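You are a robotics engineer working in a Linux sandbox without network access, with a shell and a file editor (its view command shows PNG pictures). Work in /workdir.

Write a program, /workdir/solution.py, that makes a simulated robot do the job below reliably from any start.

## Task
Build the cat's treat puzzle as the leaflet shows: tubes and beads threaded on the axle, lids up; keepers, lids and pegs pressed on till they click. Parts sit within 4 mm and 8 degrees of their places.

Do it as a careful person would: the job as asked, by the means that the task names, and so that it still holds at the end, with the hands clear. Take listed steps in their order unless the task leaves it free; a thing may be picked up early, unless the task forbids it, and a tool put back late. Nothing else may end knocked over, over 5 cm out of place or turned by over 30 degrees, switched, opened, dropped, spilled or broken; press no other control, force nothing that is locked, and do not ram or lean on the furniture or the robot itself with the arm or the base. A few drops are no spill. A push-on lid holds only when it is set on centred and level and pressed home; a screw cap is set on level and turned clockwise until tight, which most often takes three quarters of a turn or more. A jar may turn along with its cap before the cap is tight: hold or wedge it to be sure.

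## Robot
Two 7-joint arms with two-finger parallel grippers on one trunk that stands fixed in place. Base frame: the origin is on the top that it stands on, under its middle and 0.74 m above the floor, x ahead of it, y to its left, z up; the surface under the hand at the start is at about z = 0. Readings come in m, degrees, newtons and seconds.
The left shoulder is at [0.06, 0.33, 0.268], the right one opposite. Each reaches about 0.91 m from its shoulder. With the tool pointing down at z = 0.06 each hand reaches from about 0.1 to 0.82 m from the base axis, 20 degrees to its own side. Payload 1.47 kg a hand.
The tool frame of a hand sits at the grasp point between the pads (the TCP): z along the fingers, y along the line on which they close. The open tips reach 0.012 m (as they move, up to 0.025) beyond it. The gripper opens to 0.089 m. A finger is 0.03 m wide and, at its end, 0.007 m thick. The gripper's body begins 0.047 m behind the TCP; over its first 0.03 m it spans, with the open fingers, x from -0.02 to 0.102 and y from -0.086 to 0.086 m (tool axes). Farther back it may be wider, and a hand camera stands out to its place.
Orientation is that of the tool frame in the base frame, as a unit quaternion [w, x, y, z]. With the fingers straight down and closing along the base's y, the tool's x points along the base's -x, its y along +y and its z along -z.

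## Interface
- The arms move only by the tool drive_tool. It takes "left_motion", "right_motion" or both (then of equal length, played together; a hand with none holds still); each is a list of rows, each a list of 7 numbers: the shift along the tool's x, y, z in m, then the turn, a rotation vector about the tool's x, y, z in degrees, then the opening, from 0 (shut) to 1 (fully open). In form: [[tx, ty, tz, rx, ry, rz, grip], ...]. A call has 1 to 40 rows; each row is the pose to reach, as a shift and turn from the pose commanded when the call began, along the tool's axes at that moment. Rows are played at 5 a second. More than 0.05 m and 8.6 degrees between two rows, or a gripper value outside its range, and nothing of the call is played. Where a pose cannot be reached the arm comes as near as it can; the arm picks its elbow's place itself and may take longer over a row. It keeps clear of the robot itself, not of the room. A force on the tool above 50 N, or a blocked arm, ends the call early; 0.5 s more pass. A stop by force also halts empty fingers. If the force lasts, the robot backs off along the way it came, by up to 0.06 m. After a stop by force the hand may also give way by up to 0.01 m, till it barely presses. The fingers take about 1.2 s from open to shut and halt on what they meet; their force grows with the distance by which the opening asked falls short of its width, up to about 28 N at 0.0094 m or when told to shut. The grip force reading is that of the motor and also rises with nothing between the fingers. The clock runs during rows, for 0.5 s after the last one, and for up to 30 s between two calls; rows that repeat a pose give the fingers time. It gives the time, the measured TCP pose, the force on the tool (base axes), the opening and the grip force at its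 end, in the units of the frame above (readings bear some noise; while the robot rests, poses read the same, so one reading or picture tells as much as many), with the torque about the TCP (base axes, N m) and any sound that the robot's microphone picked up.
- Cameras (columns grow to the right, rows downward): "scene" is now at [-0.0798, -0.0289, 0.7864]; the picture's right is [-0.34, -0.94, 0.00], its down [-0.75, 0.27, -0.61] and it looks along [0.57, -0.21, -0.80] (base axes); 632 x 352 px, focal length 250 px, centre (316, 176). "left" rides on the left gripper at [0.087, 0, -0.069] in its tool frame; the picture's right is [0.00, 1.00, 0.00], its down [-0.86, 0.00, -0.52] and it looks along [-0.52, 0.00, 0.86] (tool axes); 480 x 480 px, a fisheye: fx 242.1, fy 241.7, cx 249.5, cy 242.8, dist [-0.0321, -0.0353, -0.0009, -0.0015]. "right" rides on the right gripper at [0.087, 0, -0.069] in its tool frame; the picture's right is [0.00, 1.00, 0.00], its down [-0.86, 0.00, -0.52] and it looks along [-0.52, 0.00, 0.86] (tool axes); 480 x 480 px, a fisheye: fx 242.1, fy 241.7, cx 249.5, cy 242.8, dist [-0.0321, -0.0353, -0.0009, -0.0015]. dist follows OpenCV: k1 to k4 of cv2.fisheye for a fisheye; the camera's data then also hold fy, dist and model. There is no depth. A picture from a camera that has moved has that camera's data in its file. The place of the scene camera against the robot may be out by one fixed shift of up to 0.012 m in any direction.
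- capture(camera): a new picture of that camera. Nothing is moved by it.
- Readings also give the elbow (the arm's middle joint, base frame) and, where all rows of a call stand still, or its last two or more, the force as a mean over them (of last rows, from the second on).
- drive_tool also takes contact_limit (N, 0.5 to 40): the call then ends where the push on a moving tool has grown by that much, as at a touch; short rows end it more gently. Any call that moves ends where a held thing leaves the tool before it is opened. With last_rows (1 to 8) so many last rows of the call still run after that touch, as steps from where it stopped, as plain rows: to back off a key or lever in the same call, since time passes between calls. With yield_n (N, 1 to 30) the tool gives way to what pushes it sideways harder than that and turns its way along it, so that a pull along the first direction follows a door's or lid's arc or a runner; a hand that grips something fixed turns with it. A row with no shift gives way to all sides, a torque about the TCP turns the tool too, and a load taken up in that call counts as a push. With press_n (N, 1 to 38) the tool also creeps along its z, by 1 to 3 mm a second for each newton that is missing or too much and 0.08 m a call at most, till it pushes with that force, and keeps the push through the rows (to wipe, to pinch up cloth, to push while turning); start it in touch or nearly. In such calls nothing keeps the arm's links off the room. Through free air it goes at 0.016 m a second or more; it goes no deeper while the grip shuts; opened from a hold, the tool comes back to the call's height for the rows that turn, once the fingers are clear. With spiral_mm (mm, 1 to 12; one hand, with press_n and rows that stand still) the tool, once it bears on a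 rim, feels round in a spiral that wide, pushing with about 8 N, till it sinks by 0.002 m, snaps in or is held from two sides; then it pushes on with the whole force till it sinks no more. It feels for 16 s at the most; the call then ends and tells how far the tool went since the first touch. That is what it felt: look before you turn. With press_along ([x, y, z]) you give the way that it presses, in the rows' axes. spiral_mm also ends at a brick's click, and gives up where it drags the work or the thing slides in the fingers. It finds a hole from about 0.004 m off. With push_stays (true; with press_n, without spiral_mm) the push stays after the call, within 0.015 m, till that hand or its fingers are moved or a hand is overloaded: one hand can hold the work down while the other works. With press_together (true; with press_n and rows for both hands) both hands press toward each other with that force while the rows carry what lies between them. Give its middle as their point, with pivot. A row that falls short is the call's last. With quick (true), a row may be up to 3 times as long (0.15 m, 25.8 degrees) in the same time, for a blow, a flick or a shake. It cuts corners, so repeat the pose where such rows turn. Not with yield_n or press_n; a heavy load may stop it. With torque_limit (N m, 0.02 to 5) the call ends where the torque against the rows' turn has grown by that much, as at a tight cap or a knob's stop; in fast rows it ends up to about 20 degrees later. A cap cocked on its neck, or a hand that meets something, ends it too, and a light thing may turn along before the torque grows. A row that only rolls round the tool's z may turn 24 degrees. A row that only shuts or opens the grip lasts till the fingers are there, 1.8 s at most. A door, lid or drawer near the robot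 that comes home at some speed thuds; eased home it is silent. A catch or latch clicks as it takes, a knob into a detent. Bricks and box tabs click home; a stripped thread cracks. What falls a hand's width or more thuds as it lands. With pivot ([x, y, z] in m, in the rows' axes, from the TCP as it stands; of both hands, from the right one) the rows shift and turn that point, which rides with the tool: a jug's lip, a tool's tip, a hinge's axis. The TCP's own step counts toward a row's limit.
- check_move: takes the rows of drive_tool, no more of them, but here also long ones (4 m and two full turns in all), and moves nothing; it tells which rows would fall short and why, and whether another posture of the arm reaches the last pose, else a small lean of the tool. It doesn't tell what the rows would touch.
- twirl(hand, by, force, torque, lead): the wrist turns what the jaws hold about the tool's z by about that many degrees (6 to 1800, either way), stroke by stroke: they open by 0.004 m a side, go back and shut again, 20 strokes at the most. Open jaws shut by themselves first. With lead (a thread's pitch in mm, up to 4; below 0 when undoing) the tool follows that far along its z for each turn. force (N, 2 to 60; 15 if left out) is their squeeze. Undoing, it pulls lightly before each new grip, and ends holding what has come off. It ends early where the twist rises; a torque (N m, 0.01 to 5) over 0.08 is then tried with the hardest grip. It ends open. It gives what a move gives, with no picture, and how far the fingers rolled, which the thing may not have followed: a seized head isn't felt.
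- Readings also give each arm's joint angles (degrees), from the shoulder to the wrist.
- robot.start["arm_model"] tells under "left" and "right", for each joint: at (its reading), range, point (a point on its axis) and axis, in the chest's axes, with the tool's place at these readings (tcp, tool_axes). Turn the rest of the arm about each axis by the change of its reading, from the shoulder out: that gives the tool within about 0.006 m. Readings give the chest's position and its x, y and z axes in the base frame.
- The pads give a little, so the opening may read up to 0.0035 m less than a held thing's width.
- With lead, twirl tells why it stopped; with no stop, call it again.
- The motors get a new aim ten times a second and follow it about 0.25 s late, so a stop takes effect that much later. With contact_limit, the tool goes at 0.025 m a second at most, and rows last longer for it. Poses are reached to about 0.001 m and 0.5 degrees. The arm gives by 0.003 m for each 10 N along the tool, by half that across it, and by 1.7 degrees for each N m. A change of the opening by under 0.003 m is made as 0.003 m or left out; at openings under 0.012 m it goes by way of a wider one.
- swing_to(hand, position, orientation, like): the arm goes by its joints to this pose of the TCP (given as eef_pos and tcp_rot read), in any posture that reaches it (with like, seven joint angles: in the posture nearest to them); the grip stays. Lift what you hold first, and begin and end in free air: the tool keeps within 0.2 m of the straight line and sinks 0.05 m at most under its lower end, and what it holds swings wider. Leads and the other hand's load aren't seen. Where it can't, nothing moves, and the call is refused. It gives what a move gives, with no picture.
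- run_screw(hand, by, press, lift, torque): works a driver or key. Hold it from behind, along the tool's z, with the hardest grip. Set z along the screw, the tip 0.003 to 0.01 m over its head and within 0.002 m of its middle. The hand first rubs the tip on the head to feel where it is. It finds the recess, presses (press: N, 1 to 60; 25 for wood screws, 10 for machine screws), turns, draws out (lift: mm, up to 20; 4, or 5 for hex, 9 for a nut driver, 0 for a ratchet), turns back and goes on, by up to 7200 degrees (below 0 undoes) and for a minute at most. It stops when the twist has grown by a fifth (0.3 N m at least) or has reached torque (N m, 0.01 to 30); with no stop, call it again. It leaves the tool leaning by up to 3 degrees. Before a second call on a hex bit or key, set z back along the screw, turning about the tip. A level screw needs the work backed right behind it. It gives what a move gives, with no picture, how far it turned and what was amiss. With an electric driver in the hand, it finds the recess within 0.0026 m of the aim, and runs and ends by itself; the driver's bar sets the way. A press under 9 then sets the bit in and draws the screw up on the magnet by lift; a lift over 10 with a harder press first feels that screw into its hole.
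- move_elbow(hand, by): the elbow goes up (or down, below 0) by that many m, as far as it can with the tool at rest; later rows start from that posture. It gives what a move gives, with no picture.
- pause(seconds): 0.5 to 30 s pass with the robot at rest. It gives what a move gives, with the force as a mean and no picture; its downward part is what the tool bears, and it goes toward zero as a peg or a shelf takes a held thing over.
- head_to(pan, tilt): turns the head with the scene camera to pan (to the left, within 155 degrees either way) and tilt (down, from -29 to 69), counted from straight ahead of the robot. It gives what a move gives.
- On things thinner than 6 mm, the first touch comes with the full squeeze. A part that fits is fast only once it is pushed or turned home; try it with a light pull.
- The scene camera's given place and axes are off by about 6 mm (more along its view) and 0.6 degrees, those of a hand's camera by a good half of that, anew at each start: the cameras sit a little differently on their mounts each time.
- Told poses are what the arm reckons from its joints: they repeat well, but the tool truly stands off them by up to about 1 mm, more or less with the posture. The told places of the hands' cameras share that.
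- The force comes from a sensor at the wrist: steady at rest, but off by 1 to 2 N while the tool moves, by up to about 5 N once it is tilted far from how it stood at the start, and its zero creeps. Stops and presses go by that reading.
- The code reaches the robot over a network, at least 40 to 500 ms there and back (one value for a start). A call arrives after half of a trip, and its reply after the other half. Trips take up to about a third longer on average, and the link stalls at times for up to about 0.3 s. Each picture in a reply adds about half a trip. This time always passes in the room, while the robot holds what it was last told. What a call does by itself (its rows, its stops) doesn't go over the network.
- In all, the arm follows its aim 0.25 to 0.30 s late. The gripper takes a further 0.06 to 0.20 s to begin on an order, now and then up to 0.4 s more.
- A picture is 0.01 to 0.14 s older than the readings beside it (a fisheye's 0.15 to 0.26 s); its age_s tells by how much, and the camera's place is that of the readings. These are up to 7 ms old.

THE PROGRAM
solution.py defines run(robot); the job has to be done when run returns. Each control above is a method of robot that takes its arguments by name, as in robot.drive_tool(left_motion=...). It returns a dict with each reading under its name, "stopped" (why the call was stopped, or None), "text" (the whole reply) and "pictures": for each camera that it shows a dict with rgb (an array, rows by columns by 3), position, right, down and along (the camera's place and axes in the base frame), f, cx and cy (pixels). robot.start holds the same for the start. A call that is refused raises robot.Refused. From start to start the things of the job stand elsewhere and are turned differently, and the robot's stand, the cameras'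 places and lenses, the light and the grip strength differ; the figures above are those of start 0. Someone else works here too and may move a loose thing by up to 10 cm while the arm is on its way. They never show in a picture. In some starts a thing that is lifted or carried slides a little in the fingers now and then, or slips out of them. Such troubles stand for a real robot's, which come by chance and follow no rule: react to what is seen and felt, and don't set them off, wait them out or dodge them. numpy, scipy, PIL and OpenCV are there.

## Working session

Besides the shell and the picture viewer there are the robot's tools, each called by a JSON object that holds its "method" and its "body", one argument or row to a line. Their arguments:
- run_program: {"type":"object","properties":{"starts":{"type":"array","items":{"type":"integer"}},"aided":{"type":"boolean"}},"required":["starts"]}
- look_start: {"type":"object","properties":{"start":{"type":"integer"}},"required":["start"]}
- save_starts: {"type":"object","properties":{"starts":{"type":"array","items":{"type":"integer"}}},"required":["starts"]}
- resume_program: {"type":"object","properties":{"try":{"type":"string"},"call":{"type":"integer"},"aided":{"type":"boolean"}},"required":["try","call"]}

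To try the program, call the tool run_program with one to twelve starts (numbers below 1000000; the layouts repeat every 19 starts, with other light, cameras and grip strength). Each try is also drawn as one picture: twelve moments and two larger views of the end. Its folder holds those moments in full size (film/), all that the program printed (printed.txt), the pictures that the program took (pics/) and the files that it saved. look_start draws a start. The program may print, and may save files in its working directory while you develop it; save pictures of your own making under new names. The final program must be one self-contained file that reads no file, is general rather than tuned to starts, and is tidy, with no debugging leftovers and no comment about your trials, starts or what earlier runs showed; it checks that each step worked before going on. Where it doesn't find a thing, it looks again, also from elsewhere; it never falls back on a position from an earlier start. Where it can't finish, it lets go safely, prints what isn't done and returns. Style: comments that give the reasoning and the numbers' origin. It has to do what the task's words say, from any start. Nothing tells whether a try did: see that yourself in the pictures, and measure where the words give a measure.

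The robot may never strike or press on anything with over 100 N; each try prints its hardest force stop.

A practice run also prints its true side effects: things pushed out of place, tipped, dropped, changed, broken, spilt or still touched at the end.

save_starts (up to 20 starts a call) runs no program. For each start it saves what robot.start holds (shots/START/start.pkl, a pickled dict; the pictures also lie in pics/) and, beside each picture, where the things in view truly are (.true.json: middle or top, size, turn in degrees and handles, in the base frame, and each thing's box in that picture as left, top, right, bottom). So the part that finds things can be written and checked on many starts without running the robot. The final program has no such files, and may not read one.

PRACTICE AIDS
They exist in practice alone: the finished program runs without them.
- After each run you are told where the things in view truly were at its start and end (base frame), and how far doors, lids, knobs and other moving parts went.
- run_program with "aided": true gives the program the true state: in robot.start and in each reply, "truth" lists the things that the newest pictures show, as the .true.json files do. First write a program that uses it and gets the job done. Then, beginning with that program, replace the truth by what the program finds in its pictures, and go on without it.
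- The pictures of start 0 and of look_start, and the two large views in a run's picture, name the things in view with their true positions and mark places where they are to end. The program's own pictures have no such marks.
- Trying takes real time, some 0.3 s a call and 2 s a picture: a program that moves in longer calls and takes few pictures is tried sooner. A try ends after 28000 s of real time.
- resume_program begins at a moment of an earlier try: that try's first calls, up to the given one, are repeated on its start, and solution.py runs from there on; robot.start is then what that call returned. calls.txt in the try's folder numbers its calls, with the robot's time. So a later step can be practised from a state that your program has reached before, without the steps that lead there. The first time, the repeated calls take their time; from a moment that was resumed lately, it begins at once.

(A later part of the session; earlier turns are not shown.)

```bash
cd /workdir/dev; sed -n 1,420p job.py
```

```text
# ---------------------------------------------------------------- the job

# Where the hands search: the middle of the top, and its right and left thirds with the parts that lie there.
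MIDDLE = np.array([0.53, -0.2, PLATE_TOP])
RIGHT_SIDE, RIGHT_KIT = np.array([0.54, -0.56, MAT]), [UPRIGHT] * 2 + [KEEPER] * 2 + [PEG] * 4 + [BEAD] * 2 + [CUP]
LEFT_SIDE, LEFT_KIT = np.array([0.55, 0.13, MAT]), [AXLE, PURPLE, GREEN, ORANGE] + [LID] * 3
# Bare wood that both hands reach, between the left mat and the robot.
BARE = np.array([0.29, 0.18, TOP])
TOUR = [np.array([x, y, MAT]) for x in (0.48, 0.66) for y in (-0.6, -0.33, -0.06, 0.2)] + [BARE]
# Distance, yaw and pitch of the views of the base from which each camera's mount is worked out.
CALIBRATION = {"right": [(0.28, 0, -25), (0.25, 90, -15), (0.2, 45, 15), (0.25, -80, -15), (0.18, 0, -20)],
               "left": [(0.28, 0, -20), (0.28, 80, 0), (0.2, 20, -10), (0.27, -100, -31), (0.25, -50, -35)]}
# Offsets in steps for feeling round an opening that was missed: the aim itself, then two rings.
FEEL = np.array([(0, 0)] + [(r * np.cos(a), r * np.sin(a)) for r in (1, 2) for a in np.arange(6 * r) * np.pi / (3 * r)])


class Thing:
    """One of the kit's parts. home is where it was first found, seat its place on the base once it is there.
    snags are points beside it that the fingers have to keep clear of, as seen or felt."""

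    def __init__(self, part, pose):
        self.part, self.pose, self.known, self.snags = part, pose, False, []
        self.home = self.seat = self.taken_from = None

    @property
    def skin(self):
        return self.pose * self.part.skin

    @property
    def spot(self):
        """The place under its middle, no lower than a mat."""
        skin = self.skin
        return np.r_[(skin.min(0) + skin.max(0))[:2] / 2, max(skin[:, 2].min(), MAT)]

    @property
    def askew(self):
        return self.pose.tilt > 3 or min(abs(self.pose.p[2] - z) for z in LEVELS) > 0.003

    def holds(self, towards, pitches=None):
        """The hand's poses for taking it, in its own frame: first those at the first pitch and a heading near towards."""
        pitches = pitches or self.part.pitches
        options = sorted((abs(wrap(self.pose.yaw + yaw - towards)) + 4 * abs(pitch - pitches[0]), yaw, pitch)
                         for yaw in range(0, 360, min(self.part.period, 180) or 15) for pitch in pitches)
        return [self.part.hold(yaw, pitch) for _, yaw, pitch in options]


class Job:
    def __init__(self, robot):
        self.left = Hand(robot, "left", tool((0.42, 0.52, 0.3), 0))
        self.right = Hand(robot, "right", tool((0.48, -0.52, 0.28), 0))
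        self.base = Thing(BASE, Pose(MIDDLE))
        self.kit = [Thing(part, Pose(RIGHT_SIDE)) for part in RIGHT_KIT] + [Thing(part, Pose(LEFT_SIDE)) for part in LEFT_KIT]
        self.train = Thing(TRAIN, Pose(BARE))
        self.kit.append(self.train)
        self.threaded, self.tube_places = [], {}
        self.axle = self.loose(AXLE)[0]
        self.bench, self.spots = None, []
        # The left corner of the easel's foot; until it is measured, as far out as it could be.
        self.easel = 0.37, 0.06

    def loose(self, part):
        return [thing for thing in self.kit if thing.part.kind is part and not thing.seat and thing not in self.threaded]

    def other(self, hand):
        return self.left if hand is self.right else self.right

    def free_hands(self, thing):
        """The empty hands, the one nearer to thing first."""
        return sorted((hand for hand in (self.right, self.left) if not hand.load),
                      key=lambda hand: np.linalg.norm(hand.shoulder - thing.pose.p))

    # ------------------------------------------------------------ getting about

    def clutter(self, hand, without):
        """Points on the known things and their stands, on the other hand if it has to stay,
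        and on the leaflet's easel and the basin that stand before the robot."""
        other = self.other(hand)
        # The easel leans back by 25 degrees and may stand askew by 7.
        points = [[(min(self.easel[0] + 0.12 * along, 0.37) - 0.46 * z, self.easel[1] - along, z)
                   for along in np.arange(0, 0.52, 0.02) for z in np.arange(0, 0.29, 0.02)],
                  [(0.36, y, 0.1) for y in np.arange(-0.76, -0.44, 0.02)]]
        points += [thing.skin for thing in [self.base] + self.kit if thing.known and thing is not without]
        points += [thing.home * solid.skin for thing in self.kit if thing.home for solid in STANDS.get(thing.part.kind, ())]
        points += [other.pose * solid.skin for solid in other.shape() if other.load]
        return np.vstack(points)

    def workable(self, p):
        return (0.05 if p[1] > self.easel[1] + 0.02 else self.easel[0] - 0.01) < p[0] < 0.85

    @staticmethod
    def clearance(solids, poses, points):
        near = [pose.inverse() * points[np.linalg.norm(points - pose.p, axis=1) < 0.28] for pose in poses]
        near = np.vstack(near + [[(1, 1, 1)]])
        return min(solid.distance(near).min() for solid in solids)

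    def route(self, hand, goal, clear=0.015):
        """Stations on the way to goal, clear above all that lies under it. A load is kept low, so that it can't fall
        far: its way bends round what is tall, and the hand turns early or late. An empty hand goes straight,
        and higher than any part could be that was moved meanwhile."""
        start, load = hand.pose, hand.load
        chord = (goal.p - start.p) * (1, 1, 0)
        turns = [pose.R for pose in [start] + hand.path(start, goal, np.inf)]
        strides = int(np.linalg.norm(chord) / (0.027 if load else 0.04)) + 1
        count = strides + len(turns) - 1 if load else max(strides + 1, len(turns))
        line, lane = np.linspace(start.p, goal.p, count), 0.01 * np.cross(Z, unit(chord + 1e-9))
        held = hand.in_hand * load.part.skin if load else np.zeros((1, 3))
        body = thinned(np.vstack([solid.skin for solid in hand.shape()] + [held]), 0.01)
        relief = Relief(self.clutter(hand, load), PLATE_TOP)

        def lowest(places, R):
            return relief.depth(places[..., None, :] * (1, 1, 0) + body @ R.T).max(-1) + clear

        def risk(places, R):
            """How far it would fall. Being over another part, or near the top's far edge or the easel, adds to that."""
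            beneath = relief.depth(places * (1, 1, 0) + R @ held.mean(0) * (1, 1, 0))
            return lowest(places, R) + (held @ R[2]).min() + 2 * beneath + 2 * np.maximum(abs(places[:, 0] - 0.53) - 0.12, 0)

        def stations(places, turned):
            places = np.vstack([start.p, places[1:-1], goal.p])
            z = np.array([lowest(p, R) for p, R in zip(places, turned)])
            z = np.maximum(z, np.r_[start.p[2], np.zeros(count - 2), goal.p[2]] if load else np.maximum(line[:, 2], 0.18))
            # It climbs at 45 degrees and is up a stride early, as the arm cuts corners.
            gone = np.cumsum(np.linalg.norm(np.diff(places[:, :2], axis=0, prepend=places[:1, :2]), axis=1))
            z = (z - np.maximum(abs(gone - gone[:, None]) - 0.03, 0)).max(1)
            return [Pose([*p[:2], height], R) for p, height, R in zip(places, z, turned)]
        options = [(np.inf, np.zeros(count), [turns[k] for k in np.linspace(0.5, len(turns) - 0.5, count).astype(int)])]
        for lead in np.unique(np.linspace(0, strides - 1, 5).astype(int)) if load else ():
            turned = [turns[k] for k in np.clip(np.arange(count) - lead, 0, len(turns) - 1)]
            lanes = np.arange(-22, 23)[:, None] * lane
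            offsets, cost = cheapest_lanes(np.array([risk(p + lanes, R) for p, R in zip(line, turned)]))
            options.append((cost, offsets, turned))
        for _, offsets, turned in sorted(options, key=lambda option: option[0]):
            way = stations(line + np.convolve(offsets, (0.25, 0.5, 0.25), "full")[1:-1, None] * lane, turned)
            if all(hand.at_ease(pose) for pose in way[2:-2:3]):
                break
        way = stations([hand.nearest(pose).p for pose in way], turned)
        return way[:1] + way + way[-1:]

    def carry(self, hand, goal):
        """Slowly and by feel, since a load that slides down in the fingers would be dragged through what lies below.
        After a touch the load is looked at, and goes on higher. Returns the goal, put right for any slide."""
        place = goal * hand.in_hand
        for clear in 0.015, 0.025, 0.04, 0.06:
            goal = self.holding(hand, place)
            if hand.follow(self.route(hand, goal, clear) + [goal] * 2, contact_limit=4):
                return goal
            self.check_load(hand, self.look(hand))
        raise Mishap(f"the {hand.load.part.name} doesn't get to its place")

    def travel(self, hand, goal):
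        other = self.other(hand)
        if not other.load and goal is not hand.rest and np.linalg.norm(other.pose.p - other.rest.p) > 0.02:
            self.travel(other, other.rest)
        if hand.twisted and not hand.load:
            hand.straighten()
        if len(hand.path(hand.pose.shifted((goal.p - hand.pose.p) * Z), goal, 0.02)) > 1:
            if hand.load:
                goal = self.carry(hand, goal)
            elif not hand.follow(self.route(hand, goal)) or hand.twisted:
                hand.straighten()
                if not hand.follow(self.route(hand, goal)):
                    raise Mishap(f"the {hand.side} arm fell short")
        if not hand.is_at(goal, 0.002):
            hand.move(goal)
        hand.raise_elbow()

    def look(self, hand, pose=None):
        if pose:
            self.travel(hand, pose)
        hand.calm()
        view = hand.picture()
        view.screens += [(thing.part.solids, thing.pose, thing.part.patches) for thing in self.kit
                         if thing.known and np.linalg.norm((thing.pose.p - view.eye.p)[:2]) < 0.25]
        return view

    def overlook(self, hand, at, distance):
        """A view from as nearly straight above as the wrist allows, with the fingers wide open and so out of the
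        picture's middle. A hand with a load stays turned as it is, or the tubes could slide off the axle."""
        at = np.array([max(at[0], 0.4 if at[1] < self.easel[1] + 0.08 else 0.28), at[1], at[2]])
        x, y, _ = at - hand.shoulder
        if hand.load:
            pose = hand.nearest(sighting(at, distance, hand.pose.R))
        else:
            poses = [hand.nearest(looking(at, distance, np.degrees(np.arctan2(y, x)), pitch)) for pitch in (OVERHEAD, -20, -10)]
            pose, hand.opening = next(filter(hand.at_ease, poses), poses[-1]), FULL_OPENING
        points = self.clutter(hand, hand.load)
        while pose.p[2] < 0.3 and self.clearance(hand.shape(), [pose], points) < 0.02:
            pose = hand.nearest(pose.shifted(0.02 * Z))
        return self.look(hand, pose)

    # ------------------------------------------------------------ finding things

    def seek_base(self, hand):
        """Its outline can't tell which way round it stands; its sockets are on the side of the robot."""
        shapes = [standing((0, 0, TOP), yaw) for yaw in range(0, 180, 6)]
        for aside, distance in ((0, 0.34), (0.06 * X, 0.38), (0.1 * Y, 0.38), (-0.1 * Y, 0.38)):
            view = self.overlook(hand, self.base.pose.p + aside, distance)
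            for guess in search(BASE.patches[0], [view], self.base.pose.p, 0.2, shapes, 2):
                pose, match = refine(BASE.patches, [view], guess, (20, 20, 5, 0, 0, 8), reaches=(12, 5, 2))
                if match > 0.6:
                    return self.put_base(pose)
        raise Mishap("the base is not to be seen")

    def put_base(self, pose):
        self.base.pose, self.base.known = standing([*pose.p[:2], TOP], pose.yaw), True
        for thing in self.kit:
            if thing.seat:
                thing.pose = self.base.pose * thing.seat

    def check_base(self, hand, view):
        """Bring the base's place up to date. Returns how far it has moved."""
        before = self.base.pose
        pose, match = refine(BASE.patches, [view], before, (5, 5, 0, 0, 0, 3))
        if match < 0.65:
            self.seek_base(hand)
            return np.inf
        self.put_base(pose)
        return np.linalg.norm(self.base.pose * SOCKET - before * SOCKET)

    def calibrate(self, hand):
        """The camera sits some 4 mm and 0.4 degrees off its told place; only the true one makes all views agree."""
        self.seek_base(hand)
        at = self.base.pose.p + PLATE_TOP * Z + (0.05 * Y if hand is self.left else 0)
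        views = [self.look(hand, hand.nearest(looking(at, *sight))) for sight in CALIBRATION[hand.side]]

        def arrange(u):
            hand.mount[:] = u[:6] * np.repeat([0.004, 0.007], 3)
            pose = self.base.pose.nudged(np.r_[u[6:9] * (0.01, 0.01, 0.001), 0, 0, u[9] * 0.05])
            return [(BASE.patches[0], view, pose) for view in views] + [(OPEN_FINGERS, view, view.hand) for view in views]
        u, _ = fit(arrange, 10, (14, 8, 4, 2))
        pose = arrange(u)[0][2]
        if min(refine(BASE.patches, [view], pose, (0.1, 0, 0, 0, 0, 0), reaches=(2,))[1] for view in views) < 0.5:
            hand.mount[:] = 0
            raise Mishap("the views of the base don't agree")
        self.put_base(pose)

    def identify(self, thing, views, around, radius, leaning):
        """Take thing to be the best fit whose place no other thing takes up, in the room or in all the pictures.
        Holes that are seen as well count for more than a bare outline that fits a little better."""
        others = [other for other in self.kit if other.known and other is not thing]
        count = 3 + sum(other.part.kind is thing.part.kind for other in others)

        def vacant(part, pose):
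            core = pose * (0.7 * part.skin + 0.3 * part.skin.mean(0))
            for other in others:
                back, solids = other.pose.inverse(), other.part.solids
                sights = [(back * view.eye.p, back * core.mean(0, keepdims=True)) for view in views]
                alike = other.part.kind is part.kind and all(any(solid.blocks(*sight) for solid in solids) for sight in sights)
                if alike or np.any([solid.distance(back * core) < 0 for solid in solids], 0).mean() > 0.2:
                    return False
            # A scrap of an outline fits anywhere, so most of it has to show in one picture.
            return max(view.shows(core, None).mean() for view in views) > 0.6
        fits = [(match + 0.1 * len(part.patches), part, pose)
                for part in (thing.part.kind.attitudes if thing.home else [thing.part])
                for pose, match in part.find(views, around, radius, count, leaning)
                if match > 0.7 and self.workable(pose.p) and vacant(part, pose)]
        thing.known = bool(fits)
        if fits:
            _, thing.part, thing.pose = max(fits, key=lambda fitted: fitted[0])
            thing.home = thing.home or thing.pose

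    def sweep(self, hand, around):
        """Pairs of views from above, each with its middle: of around from several sides, then all over the top.
        Where something tall stands at around, what was dropped may lie on that."""
        perch = Relief(self.clutter(hand, None), MAT).depth(around * (1, 1, 0))
        around = np.r_[around[:2], MAT]
        tour = sorted(TOUR, key=lambda middle: np.linalg.norm(middle - around))
        pairs = [(around, Y), (around, X), *((middle, X + Y) for middle in tour), (around, X - Y)]
        if perch > 0.05:
            pairs.insert(1, (np.r_[around[:2], perch], Y))
        for middle, way in pairs:
            yield middle, [self.overlook(hand, middle + side * 0.06 * unit(way), 0.33) for side in (-1, 1)]

    def survey(self, hand, around, things):
        for middle, views in self.sweep(hand, around):
            for thing in things:
                if not thing.known:
                    self.identify(thing, views, middle, 0.24, leaning=False)
            if all(thing.known for thing in things):
                return
        raise Mishap("not found: " + ", ".join(thing.part.name for thing in things if not thing.known))

    def examine(self, thing, leaning=False):
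        """Whether it is really there, and which way up, shows only from close by."""
        at, thing.known = thing.spot, True
        views = [self.overlook(self.free_hands(thing)[0], at + side * 0.05 * Y, 0.21) for side in (-1, 1)]
        for view in views:
            view.screens = [screen for screen in view.screens if screen[1] is not thing.pose]
        self.identify(thing, views, at, 0.03, leaning)
        if thing.known and thing.part is KEEPER:
            # The brightness of its top varies by 8 % at most, that of its hollow by 13 % at least.
            top = thing.pose * (np.array(list(product(range(-8, 9, 2), range(-20, 21, 2), [14.5]))) * MM)
            shades = [darkness(view.sample(view.project(top)))[view.shows(top, None)] for view in views]
            if any(len(shade) > 100 and shade.std() > 0.11 for shade in shades):
                thing.part = UPENDED[KEEPER]
        if thing.known:
            thing.snags += thing.part.ledges(views, thing.pose)
        return views

    def track_down(self, thing):
        """Find a thing that was moved or dropped, however it lies. Returns close views of it."""
        last = thing.part, thing.pose
        for middle, views in self.sweep(self.free_hands(thing)[0], thing.spot):
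            self.identify(thing, views, middle, 0.24, leaning=True)
            if thing.known:
                views = self.examine(thing, leaning=True)
            if thing.known:
                return views
        thing.part, thing.pose = last
        raise Mishap(f"not found: {thing.part.name}")

    def find_again(self, first):
        """What moved it may have moved the loose things around it as well, and those would be in the fingers' way."""
        lost = [] if first.known else [first]
        for thing in lost:
            views = self.track_down(thing)
            for other in self.kit:
                near = other.known and other.pose.p[2] < 0.02 and np.linalg.norm(other.pose.p - thing.pose.p) < 0.15
                if near and other not in lost + self.threaded + [self.axle] and not other.seat:
                    pose, match = likeliest(other.part.check(view, other.pose) for view in views)
                    if match < 0.5 or np.linalg.norm(pose.p - other.pose.p) > 0.004:
                        other.known = False
                        lost.append(other)

    def lay_out_bench(self):
        """The line on which the axle is threaded: its tip at the bench's origin, the rest along x. It runs aslant,
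        so that the right wrist stays in front of the easel, and leaves room for the last tube at the top's left edge."""
        view = self.overlook(self.left, BARE, 0.36)
        steps, lanes = np.arange(0, 0.3, 0.002), np.arange(-0.04, 0.041, 0.01)

        def bare(way):
            places = BARE + steps[:, None] * way + lanes[:, None, None] * np.cross(Z, way)
            return np.median(steps[np.argmax(WOOD(view.sample(view.project(places))) < 0.5, axis=1)])
        left, right, ahead = bare(Y), bare(-Y), bare(X)
        if left + right < 0.33 or ahead < 0.05:
            raise Mishap("no room to thread the axle")
        self.bench = standing(BARE + (min(ahead - 0.085, 0.05), left - 0.19, 0), 100)
        end = BARE[1] - right
        foot = np.array([[(x, end - y, TOP) for x in np.arange(0.38, 0.28, -0.002)] for y in (0.01, 0.02, 0.03)])
        white = np.median(whiteness(view.sample(view.project(foot))), 0)
        self.easel = foot[0, np.argmax(white > white.max() - 0.7), 0] + 0.003, end + 0.005
        # Level places for setting a part down: on the bench, and wherever one stood at first.
        self.spots = [self.bench * (x, y, 0) for x in np.arange(-0.06, 0.13, 0.03) for y in (0, 0.03)]
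        self.spots += [thing.home.p for thing in self.kit if thing.home and thing.part not in STANDS]

    # ------------------------------------------------------------ taking and leaving

    def room(self, hand, pose, opening, width, points):
        """How much room the hand has on its way down to pose, and as it closes. A pose that the arm can't take
        at ease has none to spare, and so is a last resort."""
        if not (hand.reaches(pose) and hand.reaches(pose.shifted(0.12 * Z))):
            return -np.inf
        return min(self.clearance(hand.shape(opening), [pose.shifted(z * Z) for z in np.arange(0, 0.11, 0.02)], points),
                   self.clearance(hand_shape(width), [pose], points) + 0.002,
                   hand.wrist_room(pose, points), np.inf if hand.at_ease(pose) else 0)

    def surroundings(self, hand, thing):
        """The clutter round thing, without the plate or mat that it lies on."""
        points = np.vstack([self.clutter(hand, thing), *thing.snags])
        return points[points[:, 2] > min(thing.skin[:, 2].min(), PLATE_TOP) + 0.002]

    def grasp(self, hand, thing, holds):
        """Room, hold and opening: the first of the holds that has 3 mm of room, or else the one with the most."""
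        points, plans = self.surroundings(hand, thing), []
        for hold in holds:
            for opening in thing.part.width + np.array([0.018, 0.009]):
                plans.append((self.room(hand, thing.pose * hold, opening, thing.part.width, points), hold, opening))
                if plans[-1][0] > 0.003:
                    return plans[-1]
        return max(plans, key=lambda plan: plan[0])

    def pick(self, hand, thing, holds):
        """Hover over thing and look, until it is seen where the hand is about to take it; then close on it."""
        part = thing.part
        for _ in range(3):
            room, hold, hand.opening = self.grasp(hand, thing, holds)
            if room == -np.inf:
                break
            pose = thing.pose * hold
            rise = thing.skin[:, 2].max() + 0.03 - (pose * fingertips(part.width))[:, 2].min()
            seen, match = part.check(self.look(hand, pose.shifted(rise * Z)), thing.pose)
            if match < 0.55:
                break
            moved, thing.pose = np.linalg.norm(seen.p - thing.pose.p), seen
            if moved < 0.008:
                return self.close_on(hand, thing, seen * hold)
        thing.known = False
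        raise Mishap(f"the {part.name} is not where it seemed to be, or out of reach")

    def close_on(self, hand, thing, pose):
        part, opening = thing.part, hand.opening
        thing.known = False
        hand.move(pose.shifted((hand.pose.p[2] - pose.p[2] - 0.015) * Z))
        met = hand.touch(pose, step=0.005) > 0.003
        if not met:
            hand.grip(0)
            if isinstance(part, Makeshift) and hand.width > 0.006:
                part.width = hand.width
        if met or abs(hand.width - part.width) > 0.004:
            hand.grip(opening)
            thing.snags += list(hand.pose * fingertips(opening + 0.007))
            raise Mishap(f"the fingers met something beside the {part.name}, or didn't close on it")
        # The fingers centre the part between them and square it up.
        yaw = heading(hand.pose)
        if part.period == 360 and abs(wrap(thing.pose.yaw - yaw)) > 90:
            yaw += 180
        held = hand.pose.inverse() * standing(thing.pose.p, yaw)
        hand.load, hand.in_hand = thing, Pose(held.p * (1, 0, 1), held.R)
        hand.held_width, hand.clicked = hand.width, False
        thing.known, thing.snags = True, []
        if not thing.seat:
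            thing.taken_from = hand.pose * hand.in_hand

    def clear_out(self, thing):
        """Move a thing that lies askew or hemmed in to a free level place, by the best hold that has room."""
        around = {hand: self.surroundings(hand, thing) for hand in self.free_hands(thing)}
        parts = [Makeshift(thing.part, thing.pose, yaw) for yaw in range(0, 180, 15)]
        options = [(cost, part, hold) for part in parts if part.width < 0.065 for cost, hold in part.rated_holds()]
```

```bash
cd /workdir/dev; sed -n 420,973p job.py | cut -c1-200 | head -330
```

```text
        options = [(cost, part, hold) for part in parts if part.width < 0.065 for cost, hold in part.rated_holds()]
        # The hand's shape is drawn up to 2 mm too large, so even that much overlap is worth a careful try.
        plan = -0.002, None
        for _, part, hold in sorted(options, key=lambda option: option[0]):
            for hand, points in around.items():
                pose, opening = part.pose * hold, part.width + 0.009
                if plan[0] <= 0.003 and self.clearance(hand_shape(opening), [pose], points) > plan[0]:
                    room = self.room(hand, pose, opening, part.width, points)
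                    plan = max(plan, (room, hand, part, hold), key=lambda plan: plan[0])
        if not plan[1]:
            thing.known, thing.snags = False, []
            raise Mishap(f"the fingers don't get at the {thing.part.name}")
        _, hand, thing.part, hold = plan
        thing.pose = thing.part.pose
        self.pick(hand, thing, [hold])
        thing.taken_from = self.free_spot(hand)
        self.set_down(hand, thing.taken_from)
        self.make_sure(thing)

    def make_sure(self, thing):
        self.examine(thing)
        if not thing.known:
            raise Mishap(f"the {thing.part.name} didn't stay as it was set down")

    def take_by(self, hand, thing, holds):
        """Pick thing up by one of the holds. If none is free, it is first moved, by whichever hand gets at it."""
        room = self.grasp(hand, thing, holds)[0]
        if room < 0.003:
            for carrier in self.free_hands(thing):
                plain = thing.holds(0, (0, -15, -30, -40))
                if self.grasp(carrier, thing, plain)[0] > 0.003:
                    self.pick(carrier, thing, plain)
                    self.set_down(carrier, self.free_spot(carrier, (hand, holds[0])))
                    break
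            else:
                if room < 0:
                    self.clear_out(thing)
                    raise Mishap(f"the {thing.part.name} had to be moved first")
        self.pick(hand, thing, holds)

    def stand_up(self, thing):
        """Find thing if it is lost, and if it has fallen over, bring it back on its foot by quarter turns.
        Lying, its ends may look alike, so the look afterwards may well find it on its head."""
        self.find_again(thing)
        if thing.askew:
            self.clear_out(thing)
        for _ in range(6):
            part, hand = thing.part, self.free_hands(thing)[0]
            if not part.righted:
                return
            self.take_by(hand, thing, part.turning_holds())
            thing.part, hand.in_hand = part.righted, hand.in_hand * part.tip
            thing.taken_from = self.free_spot(hand)
            self.set_down(hand, thing.taken_from)
            if not thing.part.righted:
                self.make_sure(thing)
        raise Mishap(f"the {thing.part.name} doesn't stay on its foot")

    def take(self, hand, thing, towards, pitches=None):
        self.stand_up(thing)
        self.take_by(hand, thing, thing.holds(towards, pitches))

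    @staticmethod
    def upright_slide(view, pose):
        """An upright's outline is much the same at any height in the fingers. But along the edges of the face
        that the camera sees, the dark fingers show down to where its top is, less 2 mm for the slanting view."""
        x = 20 * np.sign((pose.inverse() * view.eye.p)[0])
        lines = np.array([[(x, y, z) for z in range(130, 70, -1)] for y in (-6.8, 6.8, 0)]) * MM
        white = whiteness(view.sample(view.project(pose * lines)))
        return max(np.flatnonzero(white[:2].min(0) < white[2, -1] - 1), default=0) * MM

    def check_load(self, hand, view):
        """A load may slide down in the fingers; believe it where that fits the picture clearly better.
        A tall one has to be set down and taken afresh if it fits nowhere or hangs by its last 12 mm,
        and so has the threaded axle if it can have touched the ground."""
        load, overlap = hand.load, hand.overlap()
        least = self.upright_slide(view, load.pose) if load.part is UPRIGHT else 0
        frame = standing(hand.pose.p, heading(hand.pose))
        fits = [refine(load.part.patches, [view], load.pose.shifted(-drop * Z), (0.3, 0.3, 0.5, 0, 0.5, 0), frame, (3, 2))
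                for drop in np.arange(least, max(overlap, least + 0.001), 0.002)]
        pose, match = likeliest(fits)
        if match < max(0.3, 0.1 + 1.1 * fits[0][1]):
            pose, match = load.pose.shifted(-least * Z), fits[0][1]
        slid = load.pose.p[2] - pose.p[2] > (0.012 if load is self.train else overlap - 0.012)
        askew = load.part.height > 0.04 and overlap > 0.01 and (match < 0.3 or slid)
        load.pose = load.pose.shifted((0.008 - overlap) * Z) if askew else pose
        hand.in_hand = hand.pose.inverse() * load.pose
        if askew:
            if load.part is UPRIGHT:
                load.taken_from = self.free_spot(hand)
            raise Mishap(f"the {load.part.name} has slid in the fingers")

    def holding(self, hand, pose):
        """The hand's pose that puts its load at pose."""
        return pose * hand.in_hand.inverse()

    def let_go(self, hand, spare=0.018):
        rise, hand.load = hand.overlap() + 0.03, None
        hand.grip(hand.width + spare)
        hand.move(hand.pose.shifted(rise * Z), step=0.02)

    def set_down(self, hand, pose):
        """By feel, since the load may hang higher or lower in the fingers than it is taken to."""
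        self.travel(hand, self.holding(hand, pose).shifted(0.04 * Z))
        hand.touch(self.holding(hand, pose).shifted(-0.05 * Z))
        hand.load.pose = Pose([*hand.load.pose.p[:2], pose.p[2]], pose.R)
        self.let_go(hand)

    def free_spot(self, hand, *takers):
        """The nearest place with 15 mm of room for the load, for the hand that sets it down,
        and for the takers: (hand, hold) pairs that are to pick it up there."""
        thing, users = hand.load, [(hand, hand.in_hand.inverse()), *takers]
        points, width = self.clutter(hand, thing), max(thing.part.width, hand.width)
        best = -np.inf, thing.taken_from
        for spot in sorted(self.spots, key=lambda spot: np.linalg.norm(spot - thing.pose.p)):
            poses = [standing(spot, yaw) for yaw in range(0, 360, 20)]
            for pose in sorted(poses, key=lambda pose: sum(abs(user.roll(pose * hold)) ** 2 for user, hold in users)):
                room = self.clearance(thing.part.solids, [pose, pose.shifted(0.04 * Z)], points)
                for user, hold in users:
                    if room > best[0]:
                        room = min(room, self.room(user, pose * hold, width + 0.018, width, points))
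                if room > 0.015:
                    return pose
                best = max(best, (room, pose), key=lambda option: option[0])
        return best[1]

    # ------------------------------------------------------------ fitting parts to the base

    def carry_over(self, seat, gap):
        """Bring the right hand's load to gap above its seat, wherever the base is by then."""
        hand = self.right
        for _ in range(4):
            self.travel(hand, self.holding(hand, self.base.pose * seat).shifted((gap + 0.03) * Z))
            view = self.look(hand)
            self.check_load(hand, view)
            if self.check_base(hand, view) < 0.005:
                return
        raise Mishap("the base's place stays in doubt")

    def above(self, seat):
        return self.right.load.pose.p[2] - (self.base.pose * seat).p[2]

    def lower(self, seat, gap, snug):
        """Put the load into its seat, whose rim is gap higher. It is in once it gets within snug,
        which in a deep seat allows for a slide in the fingers that doesn't show."""
        hand = self.right
        self.carry_over(seat, gap)
        for offset in FEEL[:7]:
            aim = self.holding(hand, self.base.pose * seat).shifted(np.r_[offset * 0.0018, 0])
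            # The arm overshoots by half a millimetre the way it goes, so the last stages all go straight down.
            hand.move(aim.shifted((gap + 0.02) * Z), step=0.01)
            hand.touch(aim.shifted(-0.006 * Z), step=0.0025)
            if self.above(seat) > snug:
                self.check_load(hand, self.look(hand))
            if snug < self.above(seat) < gap - 0.004:
                self.press(9, self.above(seat))
            if self.above(seat) < snug:
                return
            hand.move(hand.pose.shifted((gap + 0.004 - self.above(seat)) * Z), step=0.005)
        raise Mishap(f"the {hand.load.part.name} doesn't go in")

    def press(self, force, depth):
        """Push down until a click, at most with this force and this far."""
        hand = self.right
        start, idle = hand.pose, hand.force
        inward = unit((hand.shoulder - start.p) * (1, 1, 0))
        for _ in range(18):
            push, sunk = hand.force - idle, start.p[2] - hand.pose.p[2]
            if hand.clicked or push[2] > force or sunk > depth or hand.reply["stopped"] and push[2] > 15:
                break
            # Under load the arm gives outwards by 0.4 of what it gives upwards; what is left is steered out.
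            astray = 0.6 * (start.p - hand.pose.p) + 0.12 * MM * push
            lean = Rotation.from_matrix(start.R @ hand.pose.R.T).as_rotvec(degrees=True)
            shift = astray * (1, 1, 0) + 0.0022 * (0.35 * inward * (push[2] > 2) - Z)
            hand.steer(Pose(hand.aim.p + shift, turn(lean, 0.6) @ hand.aim.R))
        hand.steer(hand.pose)

    def click_home(self, thing, seat, gap, snug):
        """Set the load on its seat and press it till it clicks: in the grip as far as friction holds, then with
        shut fingers. One that doesn't click sits askew, and is taken off again."""
        hand = self.right
        self.lower(seat, gap, snug)
        self.press(37, self.above(seat) + 0.001)
        self.settle(thing, seat)
        if not hand.clicked:
            hand.grip(0)
            top = tool(thing.pose.p + (thing.part.height + fingertips(0)[0, 2]) * Z, heading(hand.pose))
            hand.move(top.shifted((snug + 0.012) * Z), step=0.01)
            hand.touch(top.shifted(-0.002 * Z), step=0.002)
            self.press(42, snug + 0.003)
            hand.move(top.shifted(0.04 * Z), step=0.02)
        if not hand.clicked:
            try:
                self.pick(hand, thing, thing.holds(heading(hand.pose), (0,)))
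            finally:
                thing.seat = None
            raise Mishap(f"the {thing.part.name} didn't click")

    def settle(self, thing, seat):
        thing.seat, thing.pose = seat, self.base.pose * seat
        self.let_go(self.right, spare=0.014)

    def confirm(self, thing):
        view = self.look(self.right)
        self.check_base(self.right, view)
        pose, match = thing.part.check(view, thing.pose)
        if match < 0.4 or np.linalg.norm(pose.p - thing.pose.p) > 0.004:
            thing.seat, thing.known = None, False
            raise Mishap(f"the {thing.part.name} doesn't sit in its place")

    def pocket_side(self, thing):
        """+1 if the upright's pocket opens towards its y. From above, the pocket is at least
        a third darker than its back wall; where neither side is, the upright stands on its head."""
        pose = self.right.nearest(looking(thing.pose.p + UPRIGHT.height * Z, 0.16, wrap(thing.pose.yaw, 180)))
        view = self.look(self.right, pose)
        pose, match = UPRIGHT.check(view, thing.pose)
        thing.known = match > 0.55
        if not thing.known:
            raise Mishap("the upright is not where it seemed to be")
        thing.pose = pose
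        line = np.array([(x, y, 128) for x in range(-3, 4) for y in np.arange(4.5, 8, 0.5)]) * MM
        shade = [darkness(view.sample(view.project(pose * (line * (1, side, 1))))).mean() for side in (1, -1)]
        if abs(shade[0] - shade[1]) < 0.2:
            thing.part, thing.pose = UPENDED[UPRIGHT], standing(pose.p, pose.yaw + 90)
            raise Mishap("the upright stands on its head")
        return 1 if shade[0] > shade[1] else -1

    def fit_upright(self):
        thing = max(self.loose(UPRIGHT), key=lambda thing: thing.home.p[0])
        self.stand_up(thing)
        thing.pose = standing(thing.pose.p, wrap(thing.pose.yaw, 180))
        # It goes in with its y along the base's x, so one with the pocket towards y belongs at the base's -x end.
        end = -self.pocket_side(thing)
        if any(other.part is UPRIGHT and other.seat and other.seat.p[0] * end > 0 for other in self.kit):
            end, thing.pose = -end, standing(thing.pose.p, thing.pose.yaw + 180)
        self.take_by(self.right, thing, [UPRIGHT.hold(0, pitch) for pitch in UPRIGHT.pitches])
        # Left with its foot in the holder, it would drag the whole mat along.
        self.check_load(self.right, self.look(self.right, self.right.pose.shifted(0.03 * Z)))
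        seat = standing(SOCKET * (end, 1, 1), -90)
        self.lower(seat, 0.026, 0.01)
        self.settle(thing, seat)
        self.confirm(thing)

    def fit_keeper(self, end):
        thing = self.loose(KEEPER)[0]
        self.take(self.right, thing, 90)
        self.click_home(thing, standing(SOCKET * (end, 1, 0) + 0.1363 * Z), 0.007, 0.004)

    def fit_lid(self, part):
        thing = min(self.loose(LID), key=lambda thing: np.linalg.norm(thing.pose.p - self.right.shoulder))
        self.take(self.right, thing, 90, pitches=(0,))
        self.click_home(thing, self.train.seat.shifted((self.tube_places[part], 0, 0.0814)), 0.007, 0.004)

    def fit_peg(self, stud):
        thing = self.loose(PEG)[0]
        self.take(self.right, thing, 0)
        self.click_home(thing, standing(stud, -90), 0.01, 0.0085)

    def fit_cup(self):
        thing = self.loose(CUP)[0]
        self.take(self.right, thing, 0)
        seat = standing(RING, -90)
        self.lower(seat, 0.007, 0.003)
        self.settle(thing, seat)
        self.confirm(thing)

    # ------------------------------------------------------------ threading

    def axle_tip(self):
        return self.axle.pose * AXLE_TIP

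    def sight_axle(self):
        """From either side of the bench's line, measure the last part on the axle, and the axle itself,
        which can only slide and swivel in the left hand's grip."""
        if not self.left.load:
            raise Mishap("the left hand has lost the axle")
        tip = self.axle_tip()
        views = [self.look(self.right, looking(tip * (-0.04, side, 0), 0.19, self.bench.yaw)) for side in (0.03, -0.07)]
        for thing in self.threaded[-1:]:
            # A bead hangs on the axle and rides along with it, so it is looked for further on as well.
            pose, match = likeliest(refine(thing.part.patches, views, thing.pose.shifted(slid * tip.R[:, 0]),
                                           (4, 4, 0, 0, 0, 6), reaches=(9, 4, 2)) for slid in (0, -0.016, -0.033, 0.016))
            if match < 0.35:
                raise Mishap(f"the {thing.part.name} is not to be seen on the axle")
            thing.pose, thing.known = pose, True
        pose, match = refine(AXLE.patches, views, self.axle.pose, (4, 0.5, 0.3, 0, 0.6, 1),
                             Pose(self.left.pose.p, tip.R), reaches=(12, 6, 3, 2))
        if match < 0.5:
            raise Mishap("the axle's tip is not to be seen")
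        self.axle.pose, self.left.in_hand = pose, self.left.pose.inverse() * pose
        return views

    def cradle_axle(self):
        """Only from its cradles can the axle be taken by its very end, so one that lies elsewhere is laid back first."""
        axle = self.axle
        if not axle.known:
            self.survey(self.left, axle.pose.p, [axle])
        ends = axle.home.inverse() * axle.pose * np.array([(-0.07, 0, 0), (0.07, 0, 0)])
        if abs(ends[:, 1]).max() > 0.004:
            axle.part = STRAY_AXLE
            self.pick(self.left, axle, axle.holds(0))
            self.set_down(self.left, axle.home.shifted(AXLE.line - STRAY_AXLE.line))
        axle.part, axle.pose = AXLE, standing([*axle.pose.p[:2], MAT], axle.pose.yaw)

    def present_axle(self):
        """The left hand holds the axle by its last 24 mm, just above the tubes' bores. Its tip starts 2 mm higher,
        since it droops in the grip until it rests in the first tube."""
        left, line = self.left, self.bench * Pose(HUB + 0.0026 * Z, turn(Y, 0.5)) * AXLE_TIP.inverse()
        if not left.load:
            self.cradle_axle()
            self.pick(left, self.axle, self.axle.holds(0))
            left.move(left.pose.shifted(0.03 * Z), step=0.008)
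        self.travel(left, self.holding(left, line))
        self.sight_axle()
        left.move(self.holding(left, line), step=0.003)

    def thread(self, free):
        """Push the right hand's load on until free of the axle shows behind it."""
        hand, thing, tip = self.right, self.right.load, self.axle_tip()
        bore, length = BORES[thing.part]
        way, rise = tip.R[:, 0], tip.R[2, 0]

        def at(depth, offset=(0, 0)):
            """The hand's pose with the load's front this far on."""
            middle = tip * (depth - length / 2, *offset)
            middle[2] = max(tip.p[2] + offset[1] + rise * max(depth - length / 2, 0), bore.p[2] + 0.0003)
            return self.holding(hand, standing(middle, tip.yaw) * bore.inverse())
        self.travel(hand, at(-0.018))
        self.check_load(hand, self.look(hand))
        hand.move(at(-0.011), step=0.003)
```

```bash
cd /workdir/dev; sed -n 750,973p job.py
```

```text
        hand.move(at(-0.004), step=0.003)
        idle = hand.force
        # Pressing and sliding at once would drag the tip along, so each try is a straight peck.
        for offset in FEEL * 0.0018:
            hand.steer(at(-0.003, offset))
            for depth in (0.002, 0.0045, 0.007):
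                hand.steer(at(depth, offset))
                blocked = (idle - hand.force) @ way > 3
                if blocked:
                    hand.steer(at(-0.003, offset))
                    break
            if not blocked:
                break
        else:
            raise Mishap(f"the {thing.part.name} doesn't go on the axle")
        jams = 0
        for depth in np.linspace(0.007, length + free, int((length + free) / 0.008) + 1)[1:]:
            push = tip.R.T @ (hand.force - idle)
            offset = offset + 0.25 * MM * push[1:]
            # Sliding takes 6 N at most. A part that is held askew jams, but squares itself once the fingers let it.
            if push[0] < -8:
                jams += 1
                hand.steer(hand.pose)
                hand.grip(thing.part.width + 0.004)
                hand.grip(0)
            if jams > 3:
                hand.steer(at(-0.018, offset))
                raise Mishap(f"the {thing.part.name} jams on the axle")
            hand.steer(at(depth, offset))
        hand.steer(hand.pose)
        self.let_go(hand, spare=0.012)
        self.threaded.append(thing)
        # It has shoved the others along.
        front = -np.inf
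        for ahead in self.threaded[::-1]:
            bore, length = BORES[ahead.part]
            back = (tip.inverse() * (ahead.pose * bore.p))[0] - length / 2
            ahead.pose = ahead.pose.shifted(max(0, front - back) * self.bench.R[:, 0])
            front = max(front, back) + length
        if thing.part in TUBES:
            thing.pose = standing([*thing.pose.p[:2], TOP], tip.yaw)

    def thread_tube(self, part, free):
        """The tube is first stood on the bench, in line with the axle and 22 mm short of its tip."""
        thing, ready = self.loose(part)[0], self.bench * Pose((-0.05, 0, 0))
        self.stand_up(thing)
        if np.linalg.norm(thing.pose.p - ready.p) > 0.012 or abs(wrap(thing.pose.yaw - ready.yaw, 180)) > 15:
            hand = self.right if self.left.load else self.left
            self.take(hand, thing, ready.yaw, (0, -15, -30, -40))
            self.set_down(hand, ready)
        if not self.threaded:
            self.present_axle()
        views = self.sight_axle()
        pose, match = likeliest(refine(part.patches, views, standing(thing.pose.p, thing.pose.yaw + by), (4, 4, 0, 0, 0, 8))
                                for by in (0, -10, 10))
        if match > 0.7:
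            thing.pose = pose
        self.pick(self.right, thing, thing.holds(ready.yaw, (-20,))[:1])
        self.right.move(self.right.pose.shifted(0.002 * Z))
        self.thread(free)

    def thread_bead(self):
        """Taken with the hand leaning by 45 degrees one way and held leaning the other way, its bore lies level."""
        thing = self.loose(BEAD)[0]
        self.sight_axle()
        self.find_again(thing)
        self.take(self.right, thing, self.bench.yaw - (180 if thing.part is BEAD else 0))
        self.thread(0.026)

    def advance_axle(self):
        """Push the axle 33 mm further through its parts, to make room for the last tube."""
        self.bench = self.bench * Pose((-0.033, 0, 0))
        self.left.move(self.left.pose.shifted(-0.033 * self.bench.R[:, 0]), step=0.003)

    def centre_axle(self):
        """The parts take 206 of the axle's 235 mm. The right hand holds them back while the left one
        shifts its grip and pushes the axle on until 14.5 mm stand out at either end."""
        left, last, along = self.left, self.threaded[-1], self.bench.R[:, 0]

        def lacking():
            return 0.0145 + 0.028 - (self.axle_tip().inverse() * last.pose.p)[0]
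        self.pick(self.right, last, last.holds(self.bench.yaw, (-20,))[:1])
        by, left.load = lacking(), None
        left.grip(0.02)
        left.move(left.pose.shifted(max(by, 0) * along), step=0.004)
        left.grip(0)
        left.load, left.in_hand = self.axle, left.pose.inverse() * self.axle.pose
        left.move(left.pose.shifted(-by * along), step=0.003)
        self.let_go(self.right, spare=0.012)
        self.sight_axle()
        if abs(lacking()) > 0.002:
            raise Mishap("the axle doesn't stand out evenly")

    def free_axle(self):
        """From here on the axle and its parts count as one."""
        left, away = self.left, 0.015 * self.bench.R[:, 0]
        self.train.pose = self.train.home = standing([*self.axle.pose.p[:2], TOP], self.axle_tip().yaw)
        self.train.known = True
        for thing in self.threaded + [self.axle]:
            thing.known = False
        left.load = None
        left.grip(0.03)
        left.move(left.pose.shifted(away), left.pose.shifted(away + 0.1 * Z), step=0.02)

    def hang_axle(self):
        seat = Pose(SOCKET[1] * Y + (AXLE_HEIGHT - 0.0005) * Z - HUB)
        if not self.train.known:
            self.track_down(self.train)
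            self.space_tubes(0.075)
        self.take(self.right, self.train, self.bench.yaw)
        # The tubes hang 64 mm below the axle, so the base is first checked while they are still above the uprights.
        self.carry_over(seat, 0.07)
        self.lower(seat, 0.024, 0.005)
        self.settle(self.train, seat)

    def measure_tubes(self, hand):
        """Their places along the axle, whether that hangs in the uprights or lies in the tubes on the top."""
        train = self.train
        if train.seat:
            views = [self.look(hand, looking(train.pose * (HUB - 0.03 * Y), 0.2, self.base.pose.yaw - 90))]
            self.check_base(hand, views[0])
        else:
            views = self.examine(train)
        for (part, place), patch in zip(TUBES.items(), TRAIN.patches):
            pose, match = likeliest(refine([patch], views, train.pose * Pose(out * place * X), (4, 0.5, 0.5, 3, 0, 0),
                                           train.pose * Pose(HUB)) for out in np.arange(0, 0.04, 0.01))
            if match < 0.4:
                raise Mishap(f"the {part.name} is not to be seen on the axle")
            self.tube_places[part] = 0.075 * place + (train.pose.inverse() * (pose * HUB))[0]

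    def space_tubes(self, pitch):
        """Slide the tube that is furthest from its place, until all are within 2 mm."""
        train = self.train
        hand = self.right if train.seat else self.free_hands(train)[0]
        for _ in range(5):
            self.measure_tubes(hand)
            part = max(TUBES, key=lambda part: abs(TUBES[part] * pitch - self.tube_places[part]))
            by = TUBES[part] * pitch - self.tube_places[part]
            if abs(by) < 0.002:
                return
            thing = Thing(part, train.pose * Pose(self.tube_places[part] * X))
            grasps = [tool(thing.pose.p + 0.075 * Z, thing.pose.yaw + half) for half in (0, 180)]
            grasp, hand.opening = min(grasps, key=lambda grasp: abs(hand.roll(grasp) - 20)), 0.058
            self.travel(hand, grasp.shifted(0.06 * Z))
            self.close_on(hand, thing, grasp)
            hand.steer(hand.aim.shifted(by * train.pose.R[:, 0]))
            self.let_go(hand)
        raise Mishap("the tubes don't stay in their places")

    # ------------------------------------------------------------ the leaflet's steps

    def put_back(self, hand):
        """Take the hand clear of what it was doing. What it has to set down for that is looked at afresh."""
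        thing = hand.load
        if thing is self.axle and self.threaded:
            # Pushed on until its middle lies between the tubes, it stays balanced on them.
            middle = np.mean([tube.pose.p for tube in self.threaded if tube.part in TUBES], 0)
            hand.move(hand.pose.shifted(self.bench.R[:, 0] * ((middle - thing.pose.p) @ self.bench.R[:, 0])), step=0.004)
            return self.free_axle()
        if thing in self.threaded:
            return self.let_go(hand, spare=0.012)
        if hand.pose.p[2] < 0.22:
            hand.follow([hand.pose.shifted(0.05 * Z)], step=0.01)
        if thing:
            self.set_down(hand, thing.taken_from)
            thing.known = False

    def retire(self):
        for hand in self.right, self.left:
            self.put_back(hand)
            self.travel(hand, hand.rest)

    def attempt(self, step, *args):
        """Whether the step worked within ten goes. Each starts with empty hands, but for the axle being threaded."""
        for again in range(10):
            try:
                for hand in (self.right, self.left) if again else ():
                    if not (hand.load and hand.load.part is AXLE):
                        self.put_back(hand)
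                step(*args)
                return True
            except (Mishap, self.right.robot.Refused) as mishap:
                print(f"{step.__name__}: {mishap}")
        return False

    def set_out(self, hand, around, things):
        if not hand.mount.any():
            self.calibrate(hand)
        self.survey(hand, around, things)

    def steps(self):
        """The work in the leaflet's order. The axle is threaded from the purple end, so that orange ends up at its tip."""
        return [("finding the parts on the right", self.set_out, self.right, RIGHT_SIDE, self.kit[:len(RIGHT_KIT)]),
                ("finding the parts on the left", self.set_out, self.left, LEFT_SIDE, self.kit[len(RIGHT_KIT):-1]),
                ("finding room to thread", self.lay_out_bench),
                ("first upright", self.fit_upright),
                ("second upright", self.fit_upright),
                ("purple tube", self.thread_tube, PURPLE, 0.045),
                ("first bead", self.thread_bead),
                ("green tube", self.thread_tube, GREEN, 0.045),
                ("second bead", self.thread_bead),
                ("pushing the axle on", self.advance_axle),
                ("orange tube", self.thread_tube, ORANGE, 0.003),
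                ("centring the axle", self.centre_axle),
                ("letting go of the axle", self.free_axle),
                ("hanging the axle", self.hang_axle),
                ("spacing the tubes", self.space_tubes, TUBE_PITCH),
                ("first keeper", self.fit_keeper, -1),
                ("second keeper", self.fit_keeper, 1),
                *((f"lid on the {part.name}", self.fit_lid, part) for part in (ORANGE, GREEN, PURPLE)),
                *((f"peg {number}", self.fit_peg, stud) for number, stud in enumerate(STUDS, 1)),
                ("cup", self.fit_cup)]


def run(robot):
    job = Job(robot)
    for hand in job.left, job.right:
        job.attempt(hand.swing, hand.rest)
    steps = job.steps()
    while steps and job.attempt(*steps[0][1:]):
        steps.pop(0)
    if not job.attempt(job.retire):
        print("The hands are not clear.")
    print("Not done: " + ", ".join(step[0] for step in steps) if steps else "The puzzle is built.")
```

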